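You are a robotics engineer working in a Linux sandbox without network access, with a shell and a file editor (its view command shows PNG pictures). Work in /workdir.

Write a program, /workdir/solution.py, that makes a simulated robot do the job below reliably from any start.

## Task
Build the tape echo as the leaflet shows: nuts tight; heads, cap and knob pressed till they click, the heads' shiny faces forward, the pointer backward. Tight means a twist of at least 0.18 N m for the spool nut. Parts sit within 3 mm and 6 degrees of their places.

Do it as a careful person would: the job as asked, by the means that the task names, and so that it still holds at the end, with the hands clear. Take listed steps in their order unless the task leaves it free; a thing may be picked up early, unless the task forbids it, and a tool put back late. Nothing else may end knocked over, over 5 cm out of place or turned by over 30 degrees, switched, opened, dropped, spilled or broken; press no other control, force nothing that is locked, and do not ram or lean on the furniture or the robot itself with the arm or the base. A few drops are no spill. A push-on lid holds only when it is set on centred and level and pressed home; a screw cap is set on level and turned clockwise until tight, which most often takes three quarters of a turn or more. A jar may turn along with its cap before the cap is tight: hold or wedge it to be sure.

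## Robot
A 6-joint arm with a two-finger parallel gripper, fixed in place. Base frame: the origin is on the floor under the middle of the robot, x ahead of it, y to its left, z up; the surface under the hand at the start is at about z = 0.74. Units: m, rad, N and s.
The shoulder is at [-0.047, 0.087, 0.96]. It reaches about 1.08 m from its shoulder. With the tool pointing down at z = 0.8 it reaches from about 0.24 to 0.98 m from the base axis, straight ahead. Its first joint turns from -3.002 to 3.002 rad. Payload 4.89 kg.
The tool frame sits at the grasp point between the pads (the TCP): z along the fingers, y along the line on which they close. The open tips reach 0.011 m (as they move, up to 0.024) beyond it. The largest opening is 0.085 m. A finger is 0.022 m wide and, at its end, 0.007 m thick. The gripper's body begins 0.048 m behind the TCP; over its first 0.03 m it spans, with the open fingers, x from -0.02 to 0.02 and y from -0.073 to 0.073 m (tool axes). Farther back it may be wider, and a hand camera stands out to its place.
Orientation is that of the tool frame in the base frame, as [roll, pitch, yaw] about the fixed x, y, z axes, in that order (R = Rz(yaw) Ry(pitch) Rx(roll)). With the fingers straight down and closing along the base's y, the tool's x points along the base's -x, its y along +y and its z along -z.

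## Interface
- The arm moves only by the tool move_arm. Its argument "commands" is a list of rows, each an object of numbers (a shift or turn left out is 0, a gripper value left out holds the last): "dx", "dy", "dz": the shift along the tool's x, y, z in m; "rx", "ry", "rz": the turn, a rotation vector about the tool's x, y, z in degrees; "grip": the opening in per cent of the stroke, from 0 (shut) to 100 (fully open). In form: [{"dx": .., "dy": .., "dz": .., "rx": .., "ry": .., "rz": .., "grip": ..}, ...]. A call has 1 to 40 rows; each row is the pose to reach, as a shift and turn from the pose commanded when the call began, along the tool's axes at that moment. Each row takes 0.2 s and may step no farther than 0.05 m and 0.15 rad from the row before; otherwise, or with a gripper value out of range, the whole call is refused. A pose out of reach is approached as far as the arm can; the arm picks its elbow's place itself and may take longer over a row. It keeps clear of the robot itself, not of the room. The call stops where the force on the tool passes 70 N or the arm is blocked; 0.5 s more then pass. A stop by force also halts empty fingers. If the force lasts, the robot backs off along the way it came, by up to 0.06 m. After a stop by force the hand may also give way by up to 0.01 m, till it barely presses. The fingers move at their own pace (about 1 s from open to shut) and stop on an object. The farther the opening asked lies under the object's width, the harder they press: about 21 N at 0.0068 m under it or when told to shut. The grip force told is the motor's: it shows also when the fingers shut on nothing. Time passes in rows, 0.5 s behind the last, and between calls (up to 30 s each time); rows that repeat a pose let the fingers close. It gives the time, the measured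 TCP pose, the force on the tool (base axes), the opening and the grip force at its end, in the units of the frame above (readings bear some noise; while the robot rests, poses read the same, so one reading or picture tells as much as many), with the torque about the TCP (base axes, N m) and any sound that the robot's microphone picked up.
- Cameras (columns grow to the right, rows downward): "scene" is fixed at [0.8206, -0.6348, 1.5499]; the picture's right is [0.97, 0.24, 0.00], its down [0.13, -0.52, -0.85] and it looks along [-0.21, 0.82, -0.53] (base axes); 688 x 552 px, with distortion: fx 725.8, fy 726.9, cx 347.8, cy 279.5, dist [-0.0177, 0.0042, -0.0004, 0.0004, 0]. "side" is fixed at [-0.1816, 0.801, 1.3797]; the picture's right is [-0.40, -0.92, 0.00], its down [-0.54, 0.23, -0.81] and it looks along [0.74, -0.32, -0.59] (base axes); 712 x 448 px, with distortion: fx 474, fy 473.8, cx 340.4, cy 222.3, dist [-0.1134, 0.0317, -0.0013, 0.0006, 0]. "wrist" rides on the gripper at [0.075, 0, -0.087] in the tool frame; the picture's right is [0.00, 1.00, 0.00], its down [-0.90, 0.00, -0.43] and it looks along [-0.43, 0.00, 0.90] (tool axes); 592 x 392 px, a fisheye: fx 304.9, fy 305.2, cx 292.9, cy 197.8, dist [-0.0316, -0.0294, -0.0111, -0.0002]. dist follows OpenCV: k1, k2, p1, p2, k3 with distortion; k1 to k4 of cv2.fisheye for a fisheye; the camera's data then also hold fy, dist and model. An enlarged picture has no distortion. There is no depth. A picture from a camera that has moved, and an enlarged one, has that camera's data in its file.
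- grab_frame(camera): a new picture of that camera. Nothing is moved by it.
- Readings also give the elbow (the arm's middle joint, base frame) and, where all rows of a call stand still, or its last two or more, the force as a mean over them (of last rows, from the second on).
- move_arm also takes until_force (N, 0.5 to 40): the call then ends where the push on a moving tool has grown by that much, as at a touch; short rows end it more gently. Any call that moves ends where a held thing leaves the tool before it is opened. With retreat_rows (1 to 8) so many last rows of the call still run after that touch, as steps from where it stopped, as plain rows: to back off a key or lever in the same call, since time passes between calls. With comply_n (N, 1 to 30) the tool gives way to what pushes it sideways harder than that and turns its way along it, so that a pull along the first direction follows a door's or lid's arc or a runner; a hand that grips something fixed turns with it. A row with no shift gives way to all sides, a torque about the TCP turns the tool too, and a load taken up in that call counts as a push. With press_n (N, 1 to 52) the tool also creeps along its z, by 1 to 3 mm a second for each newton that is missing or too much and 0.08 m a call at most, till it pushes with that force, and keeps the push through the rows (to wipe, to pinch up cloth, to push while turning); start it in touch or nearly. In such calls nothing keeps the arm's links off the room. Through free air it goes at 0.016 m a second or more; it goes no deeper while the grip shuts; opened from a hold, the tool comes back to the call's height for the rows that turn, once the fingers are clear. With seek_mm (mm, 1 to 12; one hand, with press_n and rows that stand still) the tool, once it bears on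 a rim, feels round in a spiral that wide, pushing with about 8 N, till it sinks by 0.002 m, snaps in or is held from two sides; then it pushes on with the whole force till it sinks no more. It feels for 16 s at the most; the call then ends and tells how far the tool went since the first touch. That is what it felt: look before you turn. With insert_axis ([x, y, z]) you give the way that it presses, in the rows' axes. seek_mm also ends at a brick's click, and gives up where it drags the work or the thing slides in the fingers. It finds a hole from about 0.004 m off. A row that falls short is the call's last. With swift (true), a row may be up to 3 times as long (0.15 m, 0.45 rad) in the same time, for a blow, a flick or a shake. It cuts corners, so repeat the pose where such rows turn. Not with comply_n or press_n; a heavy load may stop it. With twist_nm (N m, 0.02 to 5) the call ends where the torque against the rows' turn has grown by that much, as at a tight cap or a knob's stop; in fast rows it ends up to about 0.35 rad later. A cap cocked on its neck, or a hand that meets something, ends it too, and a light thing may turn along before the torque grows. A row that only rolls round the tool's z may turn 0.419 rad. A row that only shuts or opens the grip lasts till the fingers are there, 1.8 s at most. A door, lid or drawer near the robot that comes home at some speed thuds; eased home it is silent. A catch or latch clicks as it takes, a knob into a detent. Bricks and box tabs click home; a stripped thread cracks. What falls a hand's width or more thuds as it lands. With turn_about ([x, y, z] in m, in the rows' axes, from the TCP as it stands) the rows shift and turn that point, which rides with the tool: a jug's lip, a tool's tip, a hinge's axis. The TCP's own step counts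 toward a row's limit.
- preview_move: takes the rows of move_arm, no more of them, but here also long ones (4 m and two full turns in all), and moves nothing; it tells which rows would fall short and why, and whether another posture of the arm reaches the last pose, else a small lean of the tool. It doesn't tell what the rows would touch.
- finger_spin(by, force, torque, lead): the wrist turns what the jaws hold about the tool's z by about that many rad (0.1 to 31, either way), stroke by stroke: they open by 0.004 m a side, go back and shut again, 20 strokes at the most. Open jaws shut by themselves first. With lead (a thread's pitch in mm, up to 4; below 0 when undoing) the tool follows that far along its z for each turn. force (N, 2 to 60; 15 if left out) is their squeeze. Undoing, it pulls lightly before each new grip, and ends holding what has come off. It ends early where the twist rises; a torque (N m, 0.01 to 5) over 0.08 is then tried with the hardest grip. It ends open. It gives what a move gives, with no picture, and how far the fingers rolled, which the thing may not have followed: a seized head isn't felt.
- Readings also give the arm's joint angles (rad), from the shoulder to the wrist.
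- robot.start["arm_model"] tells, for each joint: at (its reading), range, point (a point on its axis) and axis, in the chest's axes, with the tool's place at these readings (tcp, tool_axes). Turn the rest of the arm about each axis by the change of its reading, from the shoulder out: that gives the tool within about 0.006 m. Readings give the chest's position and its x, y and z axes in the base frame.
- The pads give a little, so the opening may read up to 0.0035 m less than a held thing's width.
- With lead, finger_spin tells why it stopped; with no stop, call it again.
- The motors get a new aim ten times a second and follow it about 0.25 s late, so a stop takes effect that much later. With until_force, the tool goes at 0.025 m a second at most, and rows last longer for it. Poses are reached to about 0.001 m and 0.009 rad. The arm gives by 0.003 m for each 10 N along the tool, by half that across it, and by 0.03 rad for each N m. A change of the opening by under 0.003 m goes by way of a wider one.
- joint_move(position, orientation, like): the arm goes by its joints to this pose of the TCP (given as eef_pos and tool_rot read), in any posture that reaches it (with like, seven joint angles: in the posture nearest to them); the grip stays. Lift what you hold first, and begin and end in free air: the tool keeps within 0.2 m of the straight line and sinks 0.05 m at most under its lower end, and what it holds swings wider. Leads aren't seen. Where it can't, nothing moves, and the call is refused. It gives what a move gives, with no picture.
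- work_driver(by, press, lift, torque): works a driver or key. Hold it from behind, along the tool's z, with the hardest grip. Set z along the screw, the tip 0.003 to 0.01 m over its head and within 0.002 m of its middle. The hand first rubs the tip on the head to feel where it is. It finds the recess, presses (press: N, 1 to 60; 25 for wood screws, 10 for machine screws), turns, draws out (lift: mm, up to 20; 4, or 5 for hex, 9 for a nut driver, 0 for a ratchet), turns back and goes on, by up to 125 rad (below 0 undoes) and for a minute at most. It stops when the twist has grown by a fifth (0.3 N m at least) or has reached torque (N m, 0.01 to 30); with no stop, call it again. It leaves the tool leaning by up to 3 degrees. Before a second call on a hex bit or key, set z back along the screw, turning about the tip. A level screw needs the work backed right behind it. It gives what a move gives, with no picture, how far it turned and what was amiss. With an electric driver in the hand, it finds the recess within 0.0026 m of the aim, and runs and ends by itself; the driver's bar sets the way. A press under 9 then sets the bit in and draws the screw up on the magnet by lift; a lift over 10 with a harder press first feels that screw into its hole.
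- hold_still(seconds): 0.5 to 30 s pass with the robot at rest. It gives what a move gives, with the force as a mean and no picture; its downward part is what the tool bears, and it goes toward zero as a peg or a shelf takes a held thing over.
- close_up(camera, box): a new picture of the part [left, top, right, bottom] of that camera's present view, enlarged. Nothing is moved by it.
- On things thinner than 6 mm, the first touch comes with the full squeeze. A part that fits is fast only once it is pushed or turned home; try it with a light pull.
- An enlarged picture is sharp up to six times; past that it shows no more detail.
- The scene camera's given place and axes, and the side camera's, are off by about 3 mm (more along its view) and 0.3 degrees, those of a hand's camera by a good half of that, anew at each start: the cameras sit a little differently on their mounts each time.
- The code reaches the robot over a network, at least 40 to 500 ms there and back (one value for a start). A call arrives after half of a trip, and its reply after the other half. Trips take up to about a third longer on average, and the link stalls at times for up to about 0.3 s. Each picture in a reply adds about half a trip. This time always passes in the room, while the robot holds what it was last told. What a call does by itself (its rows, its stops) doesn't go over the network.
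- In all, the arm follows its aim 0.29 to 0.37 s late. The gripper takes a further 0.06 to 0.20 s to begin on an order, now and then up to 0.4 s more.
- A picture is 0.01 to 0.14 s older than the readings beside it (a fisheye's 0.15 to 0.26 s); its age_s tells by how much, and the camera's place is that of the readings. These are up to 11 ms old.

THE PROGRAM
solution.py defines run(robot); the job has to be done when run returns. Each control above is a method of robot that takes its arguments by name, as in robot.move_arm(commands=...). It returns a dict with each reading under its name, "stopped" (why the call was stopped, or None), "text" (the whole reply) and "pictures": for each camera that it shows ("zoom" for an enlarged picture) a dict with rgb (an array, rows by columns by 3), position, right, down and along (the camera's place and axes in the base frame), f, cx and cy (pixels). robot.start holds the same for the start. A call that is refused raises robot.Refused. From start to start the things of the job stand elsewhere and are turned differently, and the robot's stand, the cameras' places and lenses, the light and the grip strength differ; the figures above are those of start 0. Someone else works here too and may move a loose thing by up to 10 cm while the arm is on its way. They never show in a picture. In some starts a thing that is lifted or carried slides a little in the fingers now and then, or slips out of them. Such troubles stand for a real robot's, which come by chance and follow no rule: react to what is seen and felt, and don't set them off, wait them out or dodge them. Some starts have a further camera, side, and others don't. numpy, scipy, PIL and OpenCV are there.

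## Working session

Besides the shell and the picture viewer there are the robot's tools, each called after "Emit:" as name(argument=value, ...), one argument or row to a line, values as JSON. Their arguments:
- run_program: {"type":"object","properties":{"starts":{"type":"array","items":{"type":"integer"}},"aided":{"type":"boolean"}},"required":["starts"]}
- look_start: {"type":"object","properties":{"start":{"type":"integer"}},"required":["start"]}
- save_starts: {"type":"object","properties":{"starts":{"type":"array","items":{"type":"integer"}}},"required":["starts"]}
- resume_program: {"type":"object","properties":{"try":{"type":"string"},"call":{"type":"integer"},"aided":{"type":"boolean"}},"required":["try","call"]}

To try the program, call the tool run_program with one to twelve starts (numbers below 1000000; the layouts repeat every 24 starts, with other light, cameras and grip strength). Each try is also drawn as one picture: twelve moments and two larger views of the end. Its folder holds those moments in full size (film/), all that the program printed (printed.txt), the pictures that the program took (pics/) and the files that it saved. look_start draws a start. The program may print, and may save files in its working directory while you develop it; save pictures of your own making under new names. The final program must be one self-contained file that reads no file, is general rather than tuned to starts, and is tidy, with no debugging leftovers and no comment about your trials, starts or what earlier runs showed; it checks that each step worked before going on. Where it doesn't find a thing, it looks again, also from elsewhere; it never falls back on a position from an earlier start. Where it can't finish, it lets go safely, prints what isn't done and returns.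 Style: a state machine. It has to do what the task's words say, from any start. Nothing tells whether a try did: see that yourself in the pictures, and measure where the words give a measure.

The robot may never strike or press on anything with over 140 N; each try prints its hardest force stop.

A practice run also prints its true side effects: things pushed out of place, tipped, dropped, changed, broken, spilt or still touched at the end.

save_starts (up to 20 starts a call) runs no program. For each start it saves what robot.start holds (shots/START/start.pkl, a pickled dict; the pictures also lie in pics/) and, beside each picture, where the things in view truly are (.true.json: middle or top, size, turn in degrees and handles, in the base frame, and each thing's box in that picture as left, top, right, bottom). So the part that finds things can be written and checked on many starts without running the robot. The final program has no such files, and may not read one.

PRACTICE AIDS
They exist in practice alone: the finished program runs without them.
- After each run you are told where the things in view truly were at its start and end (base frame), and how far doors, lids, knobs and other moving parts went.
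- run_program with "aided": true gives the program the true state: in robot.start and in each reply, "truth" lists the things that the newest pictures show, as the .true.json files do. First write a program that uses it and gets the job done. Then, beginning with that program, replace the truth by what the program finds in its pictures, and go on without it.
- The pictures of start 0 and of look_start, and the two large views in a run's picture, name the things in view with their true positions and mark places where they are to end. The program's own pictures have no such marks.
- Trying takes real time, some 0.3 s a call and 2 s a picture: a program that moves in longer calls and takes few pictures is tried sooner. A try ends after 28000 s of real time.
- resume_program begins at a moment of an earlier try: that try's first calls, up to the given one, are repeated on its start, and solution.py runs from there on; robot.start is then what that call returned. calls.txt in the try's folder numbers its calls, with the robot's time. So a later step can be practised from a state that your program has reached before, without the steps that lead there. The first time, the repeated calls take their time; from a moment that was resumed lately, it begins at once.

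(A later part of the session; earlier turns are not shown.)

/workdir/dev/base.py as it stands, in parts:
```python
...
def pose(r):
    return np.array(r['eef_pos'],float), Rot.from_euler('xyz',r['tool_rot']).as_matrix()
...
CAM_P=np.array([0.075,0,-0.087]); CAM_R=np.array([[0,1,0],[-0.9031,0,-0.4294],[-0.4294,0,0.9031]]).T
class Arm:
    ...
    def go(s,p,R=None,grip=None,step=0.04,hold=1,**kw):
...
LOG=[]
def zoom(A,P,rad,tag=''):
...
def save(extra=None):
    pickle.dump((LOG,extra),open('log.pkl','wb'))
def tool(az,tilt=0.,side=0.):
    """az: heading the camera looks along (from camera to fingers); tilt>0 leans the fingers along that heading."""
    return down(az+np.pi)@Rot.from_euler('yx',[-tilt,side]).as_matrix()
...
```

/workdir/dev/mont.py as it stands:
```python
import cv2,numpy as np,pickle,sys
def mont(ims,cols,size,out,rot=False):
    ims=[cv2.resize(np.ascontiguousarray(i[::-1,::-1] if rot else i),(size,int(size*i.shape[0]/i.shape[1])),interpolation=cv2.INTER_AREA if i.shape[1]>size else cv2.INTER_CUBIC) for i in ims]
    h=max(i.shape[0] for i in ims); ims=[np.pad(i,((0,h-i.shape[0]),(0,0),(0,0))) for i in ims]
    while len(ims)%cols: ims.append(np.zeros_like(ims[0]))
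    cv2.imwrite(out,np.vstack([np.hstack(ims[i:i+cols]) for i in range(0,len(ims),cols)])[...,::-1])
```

```bash
cd /workdir; cat > dev/kin.py <<'E'
class Kinematics:
    """Closed-form kinematics of the arm (elbow up), with lengths taken from the robot's own model."""

    def __init__(self, start):
        model = start["arm_model"]
        axes = np.array(start["chest axes"], float)
        chest = np.array(start["chest position"], float)
        pts = chest + np.array(model["point"]) @ axes
        across = np.array(model["axis"][1]) @ axes
        flange = np.array(model["axis"][6]) @ axes
        flat = lambda v: norm(v - across * (v @ across))
        self.base = pts[0]
        self.upper, self.fore = flat(pts[3] - pts[1]), flat(pts[4] - pts[3])
        self.offset = (pts[5] - pts[0]) @ across
        self.wrist = abs((pts[6] - pts[5]) @ (np.array(model["axis"][5]) @ axes))
        self.hand = (chest + np.array(model["tcp"]) @ axes - pts[5]) @ flange
        self.limits = np.array(model["range"])[[0, 1, 3, 4, 5, 6]]

    def solve(self, p, R):
        """Joint angles (..., 6) for tool poses; NaN where a pose is out of reach."""
        x, z = R[..., 0], R[..., 2]
        w = p - self.hand * z - self.base
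        with np.errstate(invalid="ignore", divide="ignore"):
            pan = np.arctan2(w[..., 1], w[..., 0]) - np.arcsin(self.offset / np.hypot(w[..., 0], w[..., 1]))
            out = np.stack([np.cos(pan), np.sin(pan), 0 * pan], -1)
            side = np.stack([-np.sin(pan), np.cos(pan), 0 * pan], -1)
            lean = np.arctan2(dot(z, out), -z[..., 2])
            a = dot(w, out) - self.wrist * np.cos(lean)
            b = w[..., 2] - self.wrist * np.sin(lean)
            elbow = np.arccos((a * a + b * b - self.upper ** 2 - self.fore ** 2) / (2 * self.upper * self.fore))
            lift = np.arctan2(a, b) - np.arctan2(self.fore * np.sin(elbow), self.upper + self.fore * np.cos(elbow))
            back = -(out * np.cos(lean)[..., None] + UP * np.sin(lean)[..., None])
            roll = np.arctan2(dot(np.cross(back, x), z), dot(back, x))
            return np.stack([pan, lift, elbow, lift + elbow + lean, np.arccos(dot(z, side)), roll], -1)

    def chain(self, q):
        """Tool pose and the arm's elbow, first and last wrist points for joint angles (..., 6)."""
        pan, lift, elbow, pitch, sway, roll = (q[..., i, None] for i in range(6))
        out = np.concatenate([np.cos(pan), np.sin(pan), 0 * pan], -1)
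        side = np.concatenate([-np.sin(pan), np.cos(pan), 0 * pan], -1)
        lean = pitch - lift - elbow
        back = -(out * np.cos(lean) + UP * np.sin(lean))
        z = (out * np.sin(lean) - UP * np.cos(lean)) * np.sin(sway) + side * np.cos(sway)
        x = back * np.cos(roll) + np.cross(z, back) * np.sin(roll)
        joint = self.base + self.upper * (out * np.sin(lift) + UP * np.cos(lift))
        first = joint + self.fore * (out * np.sin(lift + elbow) + UP * np.cos(lift + elbow))
        last = first + self.offset * side - self.wrist * back
        return last + self.hand * z, np.stack([x, np.cross(z, x), z], -1), (joint, first, first + self.offset * side, last)
E
cat > dev/hdr.py <<'E'
UP=np.array([0,0,1.])
def norm(v): return np.sqrt((np.asarray(v)**2).sum(-1))
def dot(a,b): return (a*b).sum(-1)
E
python3 - <<'E'
exec(open('/workdir/dev/base.py').read()+open('/workdir/dev/hdr.py').read()+open('/workdir/dev/kin.py').read())
np.set_printoptions(precision=4,suppress=True,linewidth=150)
for s in (0,5,20):
    K=Kinematics(pickle.load(open(f'/workdir/shots/{s}/start.pkl','rb'))); print({k:v for k,v in vars(K).items() if k!='limits'})
K=Kinematics(pickle.load(open(f'/workdir/shots/0/start.pkl','rb')))
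L=pickle.load(open('/workdir/runs/005_start0/log.pkl','rb'))[0][:14:2]+pickle.load(open('/workdir/runs/006_start0/log.pkl','rb'))[0][::2]
for l in L:
    p,R=pose({'eef_pos':l['eef'],'tool_rot':l['rot']}); q=K.solve(p,R); qm=np.array(l['q'])[[0,1,3,4,5,6]]
    p2,R2,_=K.chain(qm); print(qm,q-qm,p2-p,Rot.from_matrix(R2@R.T).as_rotvec())
E
```

```text
{'base': array([ 0.06  , -0.0001,  0.9599]), 'upper': np.float64(0.4250195572774006), 'fore': np.float64(0.3919482862587918), 'offset': np.float64(0.13397817), 'wrist': np.float64(0.09999843999999997), 'hand': np.float64(0.24208593999999997)}
{'base': array([0.06, 0.  , 0.96]), 'upper': np.float64(0.4250467556011257), 'fore': np.float64(0.39194449570340933), 'offset': np.float64(0.13396805), 'wrist': np.float64(0.10002125000000003), 'hand': np.float64(0.24209999999999976)}
{'base': array([0.0599, 0.0002, 0.96  ]), 'upper': np.float64(0.4250213187166923), 'fore': np.float64(0.39198328297534585), 'offset': np.float64(0.13395448535817925), 'wrist': np.float64(0.100019114003162), 'hand': np.float64(0.2419526400021056)}
[ 0.559  0.555  1.325  1.88   1.573 -0.227] [-0.0001 -0.0002 -0.001  -0.0008 -0.0007  0.0003] [-0.0001 -0.0002 -0.0005] [-0.0007 -0.      0.0004]
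[ 0.599  1.243  0.042  0.857  1.646 -0.171] [0.001     nan    nan    nan 0.0016 0.0004] [ 0.     -0.0005 -0.0012] [ 0.0005  0.0021 -0.0013]
[ 0.522  0.38   1.716  2.351  1.504 -0.25 ] [ 0.0012  0.0015 -0.0018 -0.0006  0.0007  0.0001] [-0.0001 -0.0007  0.0002] [ 0.0007  0.0001 -0.0009]
[ 0.534  0.564  1.267  1.831  1.573 -1.471] [ 0.0003 -0.0007  0.0003  0.     -0.0002  0.0017] [ 0.0003 -0.0001 -0.0003] [-0.0003  0.0003  0.0014]
[0.585 0.56  1.272 1.829 1.573 1.018] [ 0.0002  0.0005  0.0006  0.0001  0.0002 -0.0002] [0.0002 0.     0.0006] [ 0.0007 -0.0006 -0.0004]
[0.326 0.52  1.395 1.831 1.143 0.7  ] [ 0.0009  0.0014 -0.0019 -0.0006 -0.0008 -0.0014] [-0.0001 -0.0008 -0.    ] [-0.0011  0.0002 -0.0021]
[ 0.775  0.511  1.471  2.11   1.991 -1.213] [ 0.0001  0.0004  0.0005 -0.0011  0.0007  0.001 ] [0.0002 0.0003 0.0006] [ 0.0015 -0.0008  0.0009]
[1.173 0.578 1.758 2.597 1.744 0.569] [ 0.0008 -0.0012 -0.0012 -0.0001 -0.      0.0012] [ 0.0003 -0.0008 -0.0013] [-0.0024  0.0007  0.0003]
[ 1.091  0.768  1.215  1.981  1.573 -0.096] [ 0.     -0.0001 -0.002  -0.0021 -0.0024  0.0004] [ 0.0004 -0.0005 -0.0008] [-0.0011 -0.0022  0.0004]
[ 0.895  0.855  1.204  2.283  1.351 -0.773] [ 0.0008  0.0009 -0.0009 -0.0015 -0.0008 -0.0008] [ 0.0008 -0.0004  0.0005] [ 0.0007 -0.0014 -0.0017]
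[0.995 1.023 0.93  2.251 1.716 0.515] [-0.0005  0.001  -0.0008  0.0006  0.0002 -0.0002] [-0.0006  0.      0.0003] [-0.0002  0.0004  0.0003]
[ 0.909  1.384  0.091  1.604  1.496 -0.386] [ 0.0009 -0.0003  0.002   0.0003 -0.0017  0.0006] [ 0.0013 -0.0005  0.0007] [ 0.     -0.0022 -0.0006]
[ 0.702  0.951  1.201  2.459  1.187 -1.059] [-0.0002 -0.0038  0.0042  0.0019 -0.0004 -0.0005] [ 0.0005  0.0005 -0.0015] [-0.0013  0.0011 -0.0004]
[0.929 0.836 1.251 2.347 1.719 0.506] [ 0.     -0.0001 -0.0002 -0.0018 -0.0003  0.0013] [0.0003 0.0002 0.0001] [ 0.0007 -0.0013  0.0011]
[ 0.874  1.356  0.047  1.391  1.567 -0.136] [0.0007    nan    nan    nan 0.0007 0.0001] [ 0.0002 -0.0005 -0.0005] [ 0.0001  0.0009 -0.0006]
[0.377 0.34  2.201 2.806 1.71  0.424] [-0.0002 -0.0007 -0.0008  0.0006 -0.0002  0.0008] [-0.0006 -0.0002 -0.0008] [-0.0012  0.0019  0.0009]
[ 0.208  0.45   1.939  2.548  1.318 -0.96 ] [-0.0005 -0.0003  0.0003  0.0011 -0.0011  0.0015] [-0.0002 -0.     -0.0003] [-0.0014  0.0005  0.0018]
[ 0.377  0.644  1.431  2.063  1.576 -0.197] [-0.0001  0.0011  0.0002 -0.0001 -0.0009 -0.0006] [ 0.0002 -0.0001  0.0009] [-0.0003 -0.0016 -0.0006]
[0.431 0.836 1.267 2.365 1.723 0.485] [ 0.0009 -0.0001 -0.0006 -0.0025 -0.001   0.0019] [ 0.0007 -0.0007  0.    ] [-0.0007 -0.0019  0.0007]
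[ 0.176  0.67   1.545  2.391  1.332 -0.894] [-0.0001 -0.0007  0.0008  0.0007 -0.0015  0.0011] [ 0.0002 -0.0003 -0.0003] [-0.0017  0.      0.0009]
[ 0.307  0.944  0.876  1.806  1.576 -0.171] [ 0.0001  0.0016 -0.0014 -0.0013 -0.0009  0.0005] [ 0.0001 -0.0003  0.0008] [-0.0004 -0.0017  0.0004]
[0.209 0.503 1.915 2.683 1.712 0.443] [ 0.0005 -0.0009 -0.0002 -0.0004  0.0002  0.0008] [-0.     -0.0003 -0.0006] [-0.0001  0.0008  0.0003]
[ 0.173  0.833  1.246  2.265  1.332 -0.866] [-0.0001  0.0008 -0.0009 -0.0014  0.0009 -0.0001] [-0.0001  0.0003  0.0004] [ 0.0011 -0.001   0.0001]
[ 0.291  1.342  0.093  1.426  1.573 -0.161] [ 0.0003  0.0086 -0.0182 -0.0116 -0.001   0.0017] [ 0.0004 -0.0004 -0.    ] [-0.0004 -0.0022  0.0014]
[0.326 1.044 0.853 2.159 1.719 0.49 ] [ 0.0004 -0.0002  0.002  -0.0005  0.0019  0.0014] [0.0008 0.0003 0.0009] [ 0.0021 -0.0016  0.0014]
[ 0.168  0.735  1.672  2.822  1.456 -0.494] [ 0.0011 -0.0008 -0.0007 -0.0009  0.0007  0.0016] [-0.     -0.0007 -0.0007] [-0.0001  0.0004  0.0006]
[0.23  0.92  1.035 2.089 1.614 0.168] [ 0.0009  0.0005 -0.0001  0.001   0.0007  0.0007] [ 0.     -0.0005  0.0002] [ 0.0005  0.0007 -0.    ]
[0.36  0.888 1.311 2.532 1.874 0.852] [ 0.0003  0.0005 -0.0005 -0.0001  0.0003  0.0006] [-0.     -0.0002  0.0002] [0.0001 0.0001 0.0003]
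[ 0.059  0.656  1.906  2.976  1.436 -0.501] [0.0011 0.0006 0.0012 0.0016 0.001  0.    ] [ 0.0006 -0.0004  0.0006] [ 0.001  -0.     -0.0007]
[0.134 0.763 1.382 2.288 1.604 0.171] [-0.0004  0.0008 -0.0009 -0.0007  0.0002 -0.0006] [-0.0002  0.0004  0.0003] [ 0.0004 -0.0006 -0.0001]
```

```bash
cd /workdir; cat dev/base.py dev/hdr.py dev/kin.py > solution.py; cat >> solution.py <<'E'
def show(tag,r,ref=None):
    p,R=pose(r)
    print(tag,r['t'],((p-ref[0])*1000).round(1),(Rot.from_matrix(R@ref[1].T).as_rotvec()*1000).round(1),r['ft_force'],r['finger_gap'],r['stopped'])
def run(robot):
    A=Arm(robot); rad=np.radians
    for tgt,az in (([0.45,0.35,0.9],45),([0.55,0.25,0.88],100),([0.5,0.4,0.9],-20)):
        A.go(tgt,tool(rad(az)),hold=0); ref=(A.p,A.R)
        show('arrive',A.r,ref)
        for i in range(4): show('hold',robot.hold_still(seconds=0.5),ref)
        for d in (0.0002,0.0002,0.0005,-0.0002,-0.0002,-0.0005,0.002,-0.002):
            r=robot.move_arm(commands=[{'dx':d}]); show('dx %.1f'%(d*1000),r,ref)
        show('hold',robot.hold_still(seconds=0.5),ref)
        for d in (-0.02,0.01,0.01):
            r=robot.move_arm(commands=[{'dz':d/2},{'dz':d}]); show('dz %.1f'%(d*1000),r,ref)
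        show('hold',robot.hold_still(seconds=0.5),ref)
    A.go([0.62,0.25,0.86],tool(rad(15)),hold=2)
    for g in (100,70,50,35,20,0):
        A.r=robot.move_arm(commands=[{'grip':g}]*2); print(g,A.r['finger_gap'],A.r['gripper_force'],A.r['t'])
        p,R=pose(A.r)
        zoom(A,p+R@[0,0,0.0],0.06,'fing')
        if g in(100,35):
            for c in ('scene',):
                w=robot.start['pictures'][c]; d=np.array([w['right'],w['down'],w['along']])@(p+[0,0,.07]-w['position'])
                u,v=d[:2]/d[2]*w['f']+[w['cx'],w['cy']]; h=0.13*w['f']/d[2]
                for az in (15,105):
                    A.go(A.p,tool(rad(az)),hold=2)
                    z=robot.close_up(camera=c,box=[int(u-h),int(v-h),int(u+h),int(v+h)])['pictures']['zoom']; z.update(tag='hand',eef=A.r['eef_pos'],rot=A.r['tool_rot'],gap=A.r['finger_gap']); LOG.append(z)
                A.go(A.p,tool(rad(15)),hold=2)
    save()
E
```

```text
(no output)
```

Emit:
run_program(
  starts=[0],
  aided=true,
)

```text
start 0: the program ran to its end; ended at 112 s after 77 calls; force stops 0; side effects: none; picture: runs/007_start0/film.png
truly, at the start (base frame, m): head cover middle [0.418, 0.792, 0.761], turned 128.0 degrees; guide roller middle [0.898, 0.355, 0.76], turned 162.0 degrees; guide roller middle [0.816, 0.348, 0.76], turned -138.0 degrees; guide roller middle [0.663, 0.212, 0.748], turned -50.0 degrees; capstan sleeve middle [0.809, 0.173, 0.749], turned -30.0 degrees; pinch roller middle [0.733, 0.338, 0.76], turned -165.0 degrees; full spool middle [0.269, 0.676, 0.755], turned -151.0 degrees; empty spool middle [0.781, 0.414, 0.758], turned -45.0 degrees; erase head middle [0.593, 0.346, 0.756], turned 100.0 degrees; record head middle [0.504, 0.73, 0.762],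 turned 126.0 degrees; play head middle [0.499, 0.824, 0.75], turned -133.0 degrees; roller cap middle [0.837, 0.265, 0.759], turned 133.0 degrees; spool nut middle [0.535, 0.786, 0.746], turned -25.0 degrees; spool nut middle [0.528, 0.284, 0.746], turned -64.0 degrees; speed knob middle [0.878, 0.293, 0.761], turned 48.0 degrees
truly, at the end (base frame, m): head cover middle [0.418, 0.792, 0.761], turned 128.0 degrees; guide roller middle [0.898, 0.355, 0.76], turned 162.0 degrees; guide roller middle [0.816, 0.348, 0.76], turned -138.0 degrees; guide roller middle [0.663, 0.212, 0.748], turned -50.0 degrees; capstan sleeve middle [0.809, 0.173, 0.749], turned -30.0 degrees; pinch roller middle [0.733, 0.338, 0.76], turned -165.0 degrees; full spool middle [0.269, 0.676, 0.755], turned -151.0 degrees; empty spool middle [0.781, 0.414, 0.758], turned -45.0 degrees; erase head middle [0.593, 0.346, 0.756], turned 100.0 degrees; record head middle [0.504, 0.73, 0.762], turned 126.0 degrees; play head middle [0.499, 0.824, 0.75], turned -133.0 degrees; roller cap middle [0.837, 0.265, 0.759], turned 133.0 degrees; spool nut middle [0.535, 0.786, 0.746], turned -25.0 degrees; spool nut middle [0.528, 0.284, 0.746], turned -64.0 degrees; speed knob middle [0.878, 0.293, 0.761], turned 48.0 degrees; tape echo deck middle [0.605, 0.506, 0.793], turned -45.0 degrees
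0.5] 0.085 None
hold 32.4 [ 1.4 -0.9  0.1] [ 1.7  1.9 -1.7] [0.8, 0.2, 0.5] 0.085 None
dx 0.2 33.5 [ 1.4 -0.9  0.1] [ 1.7  1.9 -1.7] [-1.1, 0.0, 0.2] 0.085 None
dx 0.2 34.7 [ 1.4 -0.9  0.1] [ 1.7  1.9 -1.7] [0.2, 0.5, 0.2] 0.085 None
dx 0.5 35.9 [ 1.4 -0.9  0.1] [ 1.7  1.9 -1.7] [-0.3, -0.5, 1.0] 0.085 None
dx -0.2 37.1 [ 1.4 -0.9  0.1] [ 1.7  1.9 -1.7] [0.0, 1.1, -0.7] 0.085 None
dx -0.2 38.4 [ 0.6 -1.2  0.3] [ 1.7  1.9 -1.7] [-0.6, -0.2, -0.2] 0.085 None
dx -0.5 39.5 [ 0.3 -0.1  0.3] [ 1.7  1.9 -1.7] [-0.5, -0.4, 0.2] 0.085 None
dx 2.0 40.8 [ 0.1 -2.6  0.1] [ 1.7  1.9 -1.7] [0.1, 0.1, 0.8] 0.085 None
dx -2.0 42.0 [ 0.5 -0.4 -1. ] [ 1.7  1.9 -1.7] [-0.2, 0.9, 1.1] 0.085 None
hold 43.4 [ 0.5 -0.5 -0.9] [ 1.7  1.9 -1.7] [0.4, -0.9, 0.5] 0.085 None
dz -20.0 44.8 [ 0.7 -1.4 19.9] [ 1.7  1.9 -1.7] [0.8, -0.3, 0.1] 0.085 None
dz 10.0 46.4 [ 1.7 -0.8  9.8] [ 1.7  1.9 -1.7] [-0.7, -0.3, -0.7] 0.085 None
dz 10.0 47.8 [0.8 0.1 1. ] [ 1.7  1.9 -1.7] [0.3, -0.1, -1.0] 0.085 None
hold 49.1 [0.7 0.  1. ] [ 1.7  1.9 -1.7] [-0.4, 0.2, -0.2] 0.085 None
arrive 53.3 [-0.2 -0.7  0.1] [ 2.5  2.3 -3.5] [0.3, 0.4, 1.1] 0.085 None
hold 54.6 [-0.2 -0.6  0.3] [ 2.5  2.3 -1.5] [-0.6, 0.5, 0.8] 0.085 None
hold 56.0 [-0.2 -0.6  0.3] [ 2.5  2.3 -1.5] [0.2, -0.7, -0.5] 0.085 None
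hold 57.3 [-0.2 -0.6  0.3] [ 2.5  2.3 -1.5] [0.3, -0.7, -0.5] 0.085 None
hold 58.7 [-0.2 -0.6  0.3] [ 2.5  2.3 -1.5] [-0.4, 0.0, 0.1] 0.085 None
dx 0.2 59.9 [-0.2 -0.6  0.3] [ 2.5  2.3 -1.5] [-0.5, 0.3, 0.7] 0.085 None
dx 0.2 61.1 [-0.2 -0.6  0.3] [ 2.5  2.3 -1.5] [-0.9, 0.7, 0.5] 0.085 None
dx 0.5 62.4 [-0.2 -0.6  0.3] [ 2.5  2.3 -1.5] [0.1, 0.4, -0.6] 0.085 None
dx -0.2 63.6 [-0.2 -0.6  0.3] [ 2.5  2.3 -1.5] [-0.3, -0.9, -0.3] 0.085 None
dx -0.2 64.8 [-0.2 -0.6  0.3] [ 2.5  2.3 -1.5] [-0.4, 0.5, -0.9] 0.085 None
dx -0.5 66.0 [-0.2 -0.6  0.3] [ 2.5  2.3 -1.5] [-0.3, 0.9, 0.0] 0.085 None
dx 2.0 67.2 [-1.9  0.3  0.5] [ 2.5  2.3 -1.5] [-0.1, 0.7, -0.3] 0.085 None
dx -2.0 68.4 [ 0.2 -1.1 -0.3] [ 2.5  2.3 -1.5] [0.0, 0.1, -0.4] 0.085 None
hold 69.8 [ 0.1 -1.  -0.2] [ 2.5  2.3 -1.5] [-0.6, -0.3, 0.7] 0.085 None
dz -20.0 71.2 [-0.9 -0.2 19.6] [ 2.5  2.3 -1.5] [-0.3, 0.0, -0.3] 0.085 None
dz 10.0 72.6 [ 0.3 -1.  10.7] [ 2.5  2.3 -1.5] [-0.9, -0.2, -0.3] 0.085 None
dz 10.0 74.0 [1.  0.3 0.1] [ 2.5  2.3 -1.5] [-0.3, -0.1, 0.5] 0.085 None
hold 75.3 [0.9 0.2 0.2] [ 2.5  2.3 -1.5] [-0.2, -0.3, 0.1] 0.085 None
100 0.085 0.0 79.2
70 0.0593 0.1 91.9
50 0.0424 0.1 94.2
35 0.03 0.0 96.6
20 0.0174 0.1 109.4
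0 0.0002 15.4 111.8
```

```bash
cd /workdir; cat runs/007_start0/printed.txt | head -34
```

```text
arrive 2.3 [ 1.3  1.  -0.8] [ 1.9  6.1 -5.8] [-0.1, 0.8, 0.2] 0.085 None
hold 3.6 [ 1.   1.3 -0.6] [2.5 2.5 3.2] [-0.2, -0.5, -0.9] 0.085 None
hold 5.0 [ 1.   1.3 -0.7] [2.5 2.5 2.2] [0.4, 0.3, 1.0] 0.085 None
hold 6.4 [ 1.   1.3 -0.7] [2.5 2.5 2.2] [-0.2, 0.6, 0.1] 0.085 None
hold 7.7 [ 1.   1.3 -0.7] [2.5 2.5 2.2] [0.1, -0.9, 0.4] 0.085 None
dx 0.2 9.0 [ 0.9  0.4 -0.6] [2.5 2.5 2.2] [-0.2, 0.2, 0.6] 0.085 None
dx 0.2 10.2 [ 0.1  0.1 -0.6] [2.5 2.5 2.2] [0.3, -0.6, 0.5] 0.085 None
dx 0.5 11.4 [ 0.2  0.1 -0.6] [2.5 2.5 2.2] [-0.2, -0.1, 0.0] 0.085 None
dx -0.2 12.7 [ 0.4 -0.8 -0.5] [2.5 2.5 2.2] [-0.1, 0.4, 0.1] 0.085 None
dx -0.2 13.9 [ 0.4 -0.7 -0.5] [1.1 4.  2.2] [0.0, -0.6, 0.8] 0.085 None
dx -0.5 15.1 [ 0.3 -0.7  0.3] [2.5 2.5 2.2] [0.1, 0.6, -0.2] 0.085 None
dx 2.0 16.3 [-1.7 -1.2  1.3] [2.5 2.5 2.2] [1.8, 0.1, -0.4] 0.085 None
dx -2.0 17.5 [ 0.5 -0.7  0.4] [1.1 4.  2.2] [-0.2, -0.1, 0.1] 0.085 None
hold 18.8 [ 0.4 -0.7  0.5] [2.5 2.5 2.2] [0.4, 0.2, 0.8] 0.085 None
dz -20.0 20.2 [ 0.5 -0.7 20.1] [2.5 2.5 2.2] [-0.3, 0.1, 0.6] 0.085 None
dz 10.0 21.7 [ 0.3 -0.4 10.6] [2.5 2.5 2.2] [-0.4, 0.2, 0.8] 0.085 None
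dz 10.0 23.1 [ 0.5 -1.8 -0.3] [1.1 4.  2.2] [0.2, -0.5, -0.4] 0.085 None
hold 24.5 [ 0.5 -1.8 -0.1] [2.5 2.5 2.2] [-0.8, 0.3, 0.8] 0.085 None
arrive 26.9 [ 1.5 -1.   0. ] [3.3 4.2 2.3] [0.0, 0.6, -0.5] 0.085 None
hold 28.2 [ 1.4 -0.9  0.1] [ 1.7  1.9 -1.7] [0.0, 0.7, 0.1] 0.085 None
hold 29.6 [ 1.4 -0.9  0.1] [ 1.7  1.9 -1.7] [0.9, -1.1, 0.4] 0.085 None
hold 31.0 [ 1.4 -0.9  0.1] [ 1.7  1.9 -1.7] [0.0, 0.8, 0.5] 0.085 None
hold 32.4 [ 1.4 -0.9  0.1] [ 1.7  1.9 -1.7] [0.8, 0.2, 0.5] 0.085 None
dx 0.2 33.5 [ 1.4 -0.9  0.1] [ 1.7  1.9 -1.7] [-1.1, 0.0, 0.2] 0.085 None
dx 0.2 34.7 [ 1.4 -0.9  0.1] [ 1.7  1.9 -1.7] [0.2, 0.5, 0.2] 0.085 None
dx 0.5 35.9 [ 1.4 -0.9  0.1] [ 1.7  1.9 -1.7] [-0.3, -0.5, 1.0] 0.085 None
dx -0.2 37.1 [ 1.4 -0.9  0.1] [ 1.7  1.9 -1.7] [0.0, 1.1, -0.7] 0.085 None
dx -0.2 38.4 [ 0.6 -1.2  0.3] [ 1.7  1.9 -1.7] [-0.6, -0.2, -0.2] 0.085 None
dx -0.5 39.5 [ 0.3 -0.1  0.3] [ 1.7  1.9 -1.7] [-0.5, -0.4, 0.2] 0.085 None
dx 2.0 40.8 [ 0.1 -2.6  0.1] [ 1.7  1.9 -1.7] [0.1, 0.1, 0.8] 0.085 None
dx -2.0 42.0 [ 0.5 -0.4 -1. ] [ 1.7  1.9 -1.7] [-0.2, 0.9, 1.1] 0.085 None
hold 43.4 [ 0.5 -0.5 -0.9] [ 1.7  1.9 -1.7] [0.4, -0.9, 0.5] 0.085 None
dz -20.0 44.8 [ 0.7 -1.4 19.9] [ 1.7  1.9 -1.7] [0.8, -0.3, 0.1] 0.085 None
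dz 10.0 46.4 [ 1.7 -0.8  9.8] [ 1.7  1.9 -1.7] [-0.7, -0.3, -0.7] 0.085 None
```

```bash
cd /workdir; python3 -c "
import sys;sys.path.insert(0,'dev')
from mont import *
L,_=pickle.load(open('runs/007_start0/log.pkl','rb'))
mont([l['rgb'] for l in L if l['tag']=='hand'],2,700,'pics/a.png')
mont([l['rgb'] for l in L if l['tag']=='fing'],3,400,'pics/b.png')
"; cat dev/base.py dev/hdr.py dev/kin.py > solution.py; cat >> solution.py <<'E'
import time
def show(robot,tag,r,ref):
    p,R=pose(r); t0=time.time()
    w=robot.close_up(camera='wrist',box=[280,180,300,200])['pictures']['zoom']
    Rc=np.array([w['right'],w['down'],w['along']]).T; R2=Rc@CAM_R.T; p2=w['position']-R2@CAM_P
    print(tag,((p-ref[0])*1000).round(1),(Rot.from_matrix(R@ref[1].T).as_rotvec()*1000).round(1),'cam',((p2-ref[0])*1000).round(1),(Rot.from_matrix(R2@ref[1].T).as_rotvec()*1000).round(1),round(time.time()-t0,2))
def run(robot):
    A=Arm(robot); rad=np.radians
    w=robot.start['pictures']['wrist']; Rc=np.array([w['right'],w['down'],w['along']]).T; A.R=Rot.from_matrix(Rc@CAM_R.T).as_matrix(); A.p=w['position']-A.R@CAM_P
    for tgt,az in (([0.45,0.35,0.9],45),([0.55,0.25,0.88],100),([0.8,0.35,0.86],0)):
        A.go(tgt,tool(rad(az)),hold=0); ref=(A.p,A.R)
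        show(robot,'arrive',A.r,ref); show(robot,'again',A.r,ref)
        for d in (0.0002,0.0002,0.0005,-0.0002,-0.0002,-0.0005,0.002,-0.002):
            A.go(A.p+[d,0,0],hold=0); show(robot,'dx %.1f'%(d*1000),A.r,(A.p,A.R))
        for d in (-0.02,0.01,0.01):
            A.go(A.p+[0,0,d],hold=0); show(robot,'dz %.1f'%(d*1000),A.r,(A.p,A.R))
E
```

```text
(no output)
```

Emit:
run_program(
  starts=[0],
  aided=true,
)

```text
start 0: the program ran to its end; ended at 70 s after 75 calls; force stops 0; side effects: none; picture: runs/008_start0/film.png
truly, at the start (base frame, m): head cover middle [0.418, 0.792, 0.761], turned 128.0 degrees; guide roller middle [0.898, 0.355, 0.76], turned 162.0 degrees; guide roller middle [0.816, 0.348, 0.76], turned -138.0 degrees; guide roller middle [0.663, 0.212, 0.748], turned -50.0 degrees; capstan sleeve middle [0.809, 0.173, 0.749], turned -30.0 degrees; pinch roller middle [0.733, 0.338, 0.76], turned -165.0 degrees; full spool middle [0.269, 0.676, 0.755], turned -151.0 degrees; empty spool middle [0.781, 0.414, 0.758], turned -45.0 degrees; erase head middle [0.593, 0.346, 0.756], turned 100.0 degrees; record head middle [0.504, 0.73, 0.762], turned 126.0 degrees; play head middle [0.499, 0.824, 0.75], turned -133.0 degrees; roller cap middle [0.837, 0.265, 0.759], turned 133.0 degrees; spool nut middle [0.535, 0.786, 0.746], turned -25.0 degrees; spool nut middle [0.528, 0.284, 0.746], turned -64.0 degrees; speed knob middle [0.878, 0.293, 0.761], turned 48.0 degrees
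truly, at the end (base frame, m): head cover middle [0.418, 0.792, 0.761], turned 128.0 degrees; guide roller middle [0.898, 0.355, 0.76], turned 162.0 degrees; guide roller middle [0.816, 0.348, 0.76], turned -138.0 degrees; guide roller middle [0.663, 0.212, 0.748], turned -50.0 degrees; capstan sleeve middle [0.809, 0.173, 0.749], turned -30.0 degrees; pinch roller middle [0.733, 0.338, 0.76], turned -165.0 degrees; full spool middle [0.269, 0.676, 0.755], turned -151.0 degrees; empty spool middle [0.781, 0.414, 0.758], turned -45.0 degrees; erase head middle [0.593, 0.346, 0.756], turned 100.0 degrees; record head middle [0.504, 0.73, 0.762], turned 126.0 degrees; play head middle [0.499, 0.824, 0.75], turned -133.0 degrees; roller cap middle [0.837, 0.265, 0.759], turned 133.0 degrees; spool nut middle [0.535, 0.786, 0.746], turned -25.0 degrees; spool nut middle [0.528, 0.284, 0.746], turned -64.0 degrees; speed knob middle [0.878, 0.293, 0.761], turned 48.0 degrees; tape echo deck middle [0.605, 0.506, 0.793], turned -45.0 degrees
 1.77
dx -2.0 [-0.4  0.2 -0.5] [ 2.5  2.5 -1.8] cam [-0.  -0.3 -0.5] [ 3.   2.4 -2.4] 2.18
dz -20.0 [-0.1  0.2  0.1] [ 2.5  2.5 -1.8] cam [ 0.3 -0.3  0.1] [ 3.2  3.  -2.7] 1.63
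dz 10.0 [-0.7  1.1  0.2] [ 2.5  2.5 -1.8] cam [-0.1  0.7  0.1] [ 2.9  2.2 -2.4] 1.64
dz 10.0 [ 0.9  0.2 -0.6] [ 2.5  2.5 -1.8] cam [ 1.1 -0.4 -0.9] [ 2.9  2.4 -2.6] 2.2
arrive [ 0.9  0.1 -0.6] [2.3 4.1 2.3] cam [ 1.1 -0.3 -0.7] [3.2 3.4 0.1] 1.86
again [ 0.9  0.1 -0.6] [2.3 4.1 2.3] cam [ 1.  -0.3 -0.7] [ 3.1  3.2 -0.4] 1.79
dx 0.2 [ 0.6  0.2 -0.6] [2.7 2.1 0.3] cam [ 0.8 -0.3 -0.7] [ 3.1  3.4 -0.5] 2.31
dx 0.2 [ 0.4  0.2 -0.6] [2.7 2.1 0.3] cam [ 0.6 -0.3 -0.7] [ 3.1  3.4 -0.5] 1.68
dx 0.5 [ 0.8  0.4 -0.7] [2.7 2.1 0.3] cam [ 1.4 -0.1 -0.5] [ 3.3  3.6 -0.5] 1.78
dx -0.2 [ 0.1 -0.   0.3] [2.7 2.1 0.3] cam [ 0.6 -0.3  0.6] [ 3.   3.5 -0.5] 2.32
dx -0.2 [ 0.3  0.1 -0.9] [2.7 2.1 0.3] cam [ 0.8 -0.3 -0.5] [ 3.2  3.4 -0.6] 1.75
dx -0.5 [ 0.1 -0.1 -0.8] [2.7 2.1 0.3] cam [ 0.2 -0.6 -0.7] [ 3.2  3.3 -0.6] 1.76
dx 2.0 [-1.1 -0.  -0.8] [2.7 2.1 0.3] cam [-0.9 -0.1 -0.6] [ 3.3  3.4 -0.8] 1.87
dx -2.0 [-0.1 -0.  -0.5] [2.7 2.1 0.3] cam [ 0.2 -0.4 -0.3] [ 3.2  3.3 -0.7] 1.71
dz -20.0 [ 0.  -0.  -0.7] [2.3 4.1 0.3] cam [ 0.3 -0.5 -0.3] [ 3.1  3.9 -0.5] 1.8
dz 10.0 [ 0.1 -1.1 -1. ] [2.7 2.1 0.3] cam [ 0.4 -1.6 -0.3] [ 3.2  3.8 -0.7] 1.85
dz 10.0 [ 0.1 -0.9 -0.1] [2.7 2.1 0.3] cam [ 0.5 -1.3  0.7] [ 3.3  3.4 -0.9] 2.32
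arrive [-0.2 -0.4 -1.7] [ 0.4 -0.  -1.6] cam [ 0.2 -1.  -1.2] [ 1.5 -1.7 -1.9] 1.86
again [-0.2 -0.4 -1.7] [ 0.4 -0.  -1.6] cam [ 0.3 -1.1 -1.2] [ 1.6 -2.  -1.4] 1.79
dx 0.2 [-0.4 -0.6 -1.5] [ 1.6 -2.  -1.6] cam [ 0.1 -1.1 -1.2] [ 1.5 -1.9 -1.5] 2.09
dx 0.2 [-0.6 -0.6 -1.5] [ 1.6 -2.  -1.6] cam [-0.1 -1.1 -1.2] [ 1.6 -2.  -1.4] 1.76
dx 0.5 [ 0.1 -0.2 -1.4] [ 1.6 -2.  -1.6] cam [ 0.5 -0.8 -1.4] [ 1.2 -1.8 -1.4] 1.76
dx -0.2 [ 0.3 -0.1 -1.4] [ 1.6 -2.  -1.6] cam [ 0.7 -0.8 -1.4] [ 1.2 -1.8 -1.4] 2.3
dx -0.2 [-0.7 -0.4 -0.3] [ 1.6 -2.  -1.6] cam [-0.  -1.1 -0.3] [ 1.2 -1.8 -1.5] 1.91
dx -0.5 [-0.2 -0.4 -0.4] [ 1.6 -2.  -1.6] cam [ 0.5 -1.1 -0.3] [ 1.1 -1.9 -1.5] 1.79
dx 2.0 [-1.2 -0.5 -0.7] [ 1.6 -2.  -1.6] cam [-1.  -0.8 -0.4] [ 1.4 -1.7 -1.1] 2.37
dx -2.0 [ 0.  -0.4 -1.5] [ 1.6 -2.  -1.6] cam [ 0.3 -1.1 -1.4] [ 1.4 -1.9 -1.6] 1.69
dz -20.0 [-1.1  1.1 -1.1] [ 1.6 -2.  -1.6] cam [-0.8  0.4 -1.6] [ 1.3 -2.1 -1.3] 1.78
dz 10.0 [-1.3  0.7 -1.6] [ 1.6 -2.  -1.6] cam [-0.9  0.2 -1.5] [ 1.3 -1.7 -1.4] 2.32
dz 10.0 [ 0.   0.1 -0.4] [ 1.6 -2.  -1.6] cam [ 0.5 -0.4 -0.5] [ 1.3 -1.8 -1.3] 1.77
```

View /workdir/pics/a.png

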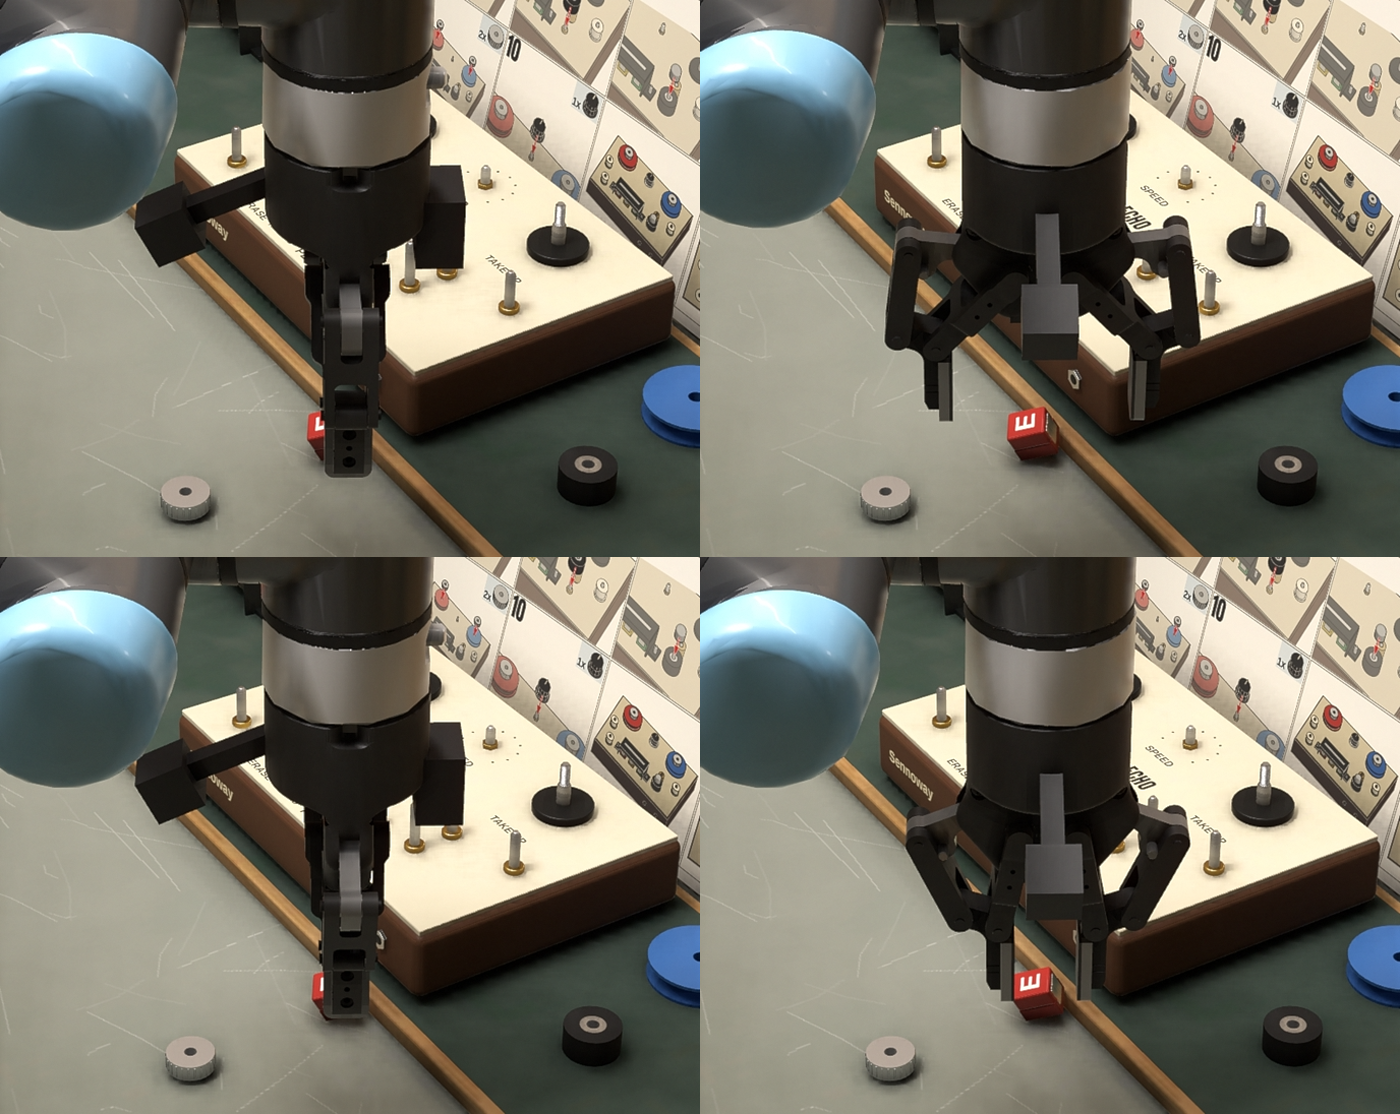

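View /workdir/pics/b.png

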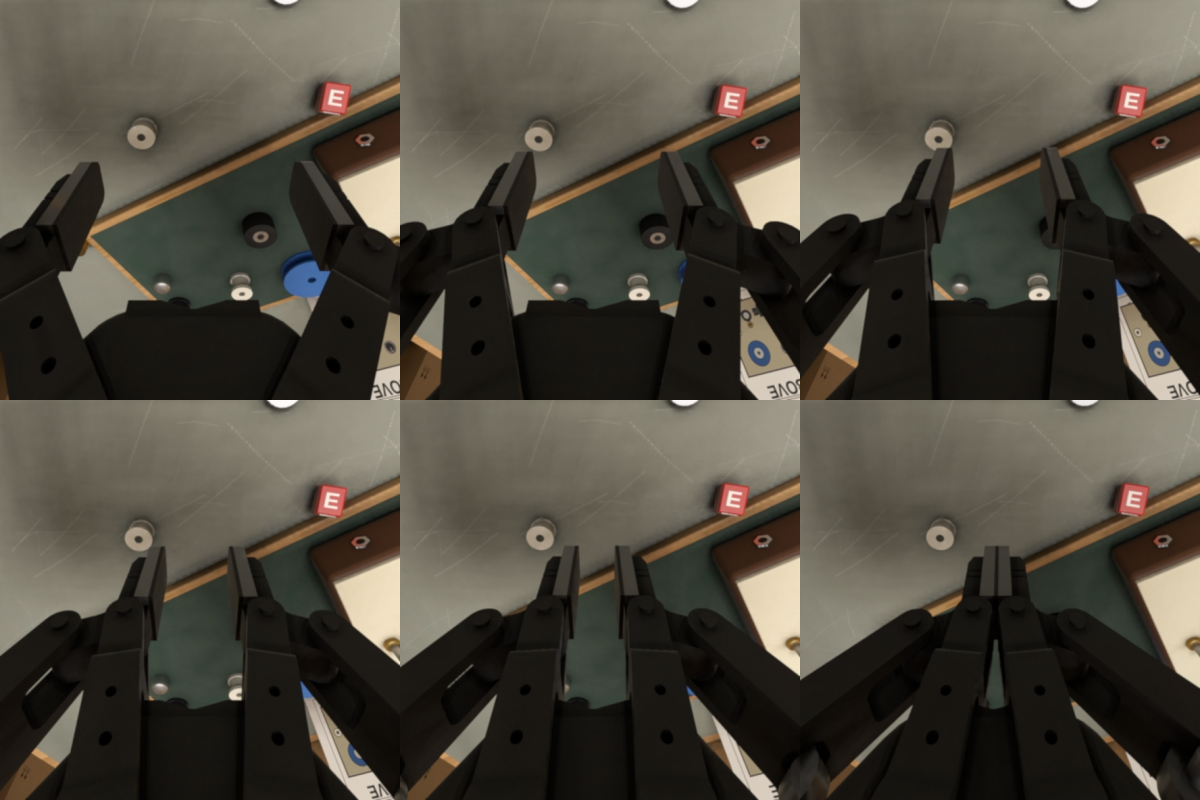

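```bash
cd /workdir; cat dev/base.py dev/hdr.py dev/kin.py > solution.py; cat >> solution.py <<'E'
def run(robot):
    A=Arm(robot); rad=np.radians; out=[]
    A.go([0.6,0.2,0.86],tool(rad(0)),hold=2)
    for key,d,n in (('dx',-0.00025,16),('dx',0.00025,16),('dz',0.00025,12),('dz',0.002,10),('dx',0,5)):
        s=key+' %.2f: '%(d*1000)
        for i in range(n):
            r=robot.move_arm(commands=[{key:d}]*2); s+=str(((np.array(r['eef_pos'])-[0.6,0.2,0.86])*1000).round(1))
        print(s)
E
```

```text
(no output)
```

Emit:
run_program(
  starts=[0],
  aided=true,
)

```text
start 0: the program ran to its end; ended at 87 s after 60 calls; force stops 0; side effects: none; picture: runs/009_start0/film.png
truly, at the start (base frame, m): head cover middle [0.418, 0.792, 0.761], turned 128.0 degrees; guide roller middle [0.898, 0.355, 0.76], turned 162.0 degrees; guide roller middle [0.816, 0.348, 0.76], turned -138.0 degrees; guide roller middle [0.663, 0.212, 0.748], turned -50.0 degrees; capstan sleeve middle [0.809, 0.173, 0.749], turned -30.0 degrees; pinch roller middle [0.733, 0.338, 0.76], turned -165.0 degrees; full spool middle [0.269, 0.676, 0.755], turned -151.0 degrees; empty spool middle [0.781, 0.414, 0.758], turned -45.0 degrees; erase head middle [0.593, 0.346, 0.756], turned 100.0 degrees; record head middle [0.504, 0.73, 0.762], turned 126.0 degrees; play head middle [0.499, 0.824, 0.75], turned -133.0 degrees; roller cap middle [0.837, 0.265, 0.759], turned 133.0 degrees; spool nut middle [0.535, 0.786, 0.746], turned -25.0 degrees; spool nut middle [0.528, 0.284, 0.746], turned -64.0 degrees; speed knob middle [0.878, 0.293, 0.761], turned 48.0 degrees
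truly, at the end (base frame, m): head cover middle [0.418, 0.792, 0.761], turned 128.0 degrees; guide roller middle [0.898, 0.355, 0.76], turned 162.0 degrees; guide roller middle [0.816, 0.348, 0.76], turned -138.0 degrees; guide roller middle [0.663, 0.212, 0.748], turned -50.0 degrees; capstan sleeve middle [0.809, 0.173, 0.749], turned -30.0 degrees; pinch roller middle [0.733, 0.338, 0.76], turned -165.0 degrees; full spool middle [0.269, 0.676, 0.755], turned -151.0 degrees; empty spool middle [0.781, 0.414, 0.758], turned -45.0 degrees; erase head middle [0.593, 0.346, 0.756], turned 100.0 degrees; record head middle [0.504, 0.73, 0.762], turned 126.0 degrees; play head middle [0.499, 0.824, 0.75], turned -133.0 degrees; roller cap middle [0.837, 0.265, 0.759], turned 133.0 degrees; spool nut middle [0.535, 0.786, 0.746], turned -25.0 degrees; spool nut middle [0.528, 0.284, 0.746], turned -64.0 degrees; speed knob middle [0.878, 0.293, 0.761], turned 48.0 degrees; tape echo deck middle [0.605, 0.506, 0.793], turned -45.0 degrees
dx -0.25: [0.5 0.5 0. ][0.5 0.5 0. ][1.2 0.1 0.1][1.1 0.1 0.1][ 1.2 -0.8 -0.1][ 1.2 -0.8 -0.1][ 1.3 -0.9  1.2][ 1.3 -0.9  1.2][ 2.3 -0.6  0.1][2.1 0.4 0.2][ 2.3 -0.6  0.1][ 2.3 -0.6  0. ][ 2.3 -0.6  0.1][ 3.3 -0.4  0. ][ 3.3 -0.4  0.1][ 3.3 -0.4  0.1]
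dx 0.25: [ 3.3 -0.4  0.1][ 2.3 -0.6  0.1][ 2.3 -0.6  0.1][ 2.3 -0.6  0.1][ 2.3 -0.6  0.1][ 2.3 -0.6  0.1][ 2.3 -0.6  0.1][ 2.3 -0.6  0.1][ 1.5 -1.1  0.2][ 1.5 -1.   0.2][ 1.5 -1.   0.2][ 1.5 -1.   0.2][ 0.5 -1.3  0.2][ 0.5 -1.3  0.2][ 0.4 -1.3  0.2][ 0.4 -1.3  0.2]
dz 0.25: [ 0.3 -0.3 -1. ][ 0.3 -0.3 -1. ][ 0.3 -0.3 -1. ][ 0.4 -1.2 -0.9][ 0.4 -1.2 -0.9][-0.1 -0.2 -0.8][-0.8 -0.3 -0.7][-0.8 -0.3 -0.7][ 0.1 -0.1 -0.7][ 0.2 -0.1 -0.7][ 0.3 -0.3 -2. ][-0.5 -1.1 -1.7]
dz 2.00: [-0.3 -1.1 -4.2][-0.3 -1.1 -5.8][-1.  -1.1 -7.7][-1.3 -1.4 -9.5][ -1.2  -1.2 -11.3][ -1.   -1.3 -13.4][  0.   -0.9 -15.3][ -0.3  -0.9 -18.4][  0.8   0.2 -20.3][  0.4   0.2 -22.1]
dx 0.00: [  0.4   0.2 -22.1][  0.4   0.2 -22.1][  0.4   0.2 -22.1][  0.4   0.2 -22.1][  0.4   0.2 -22.1]
```

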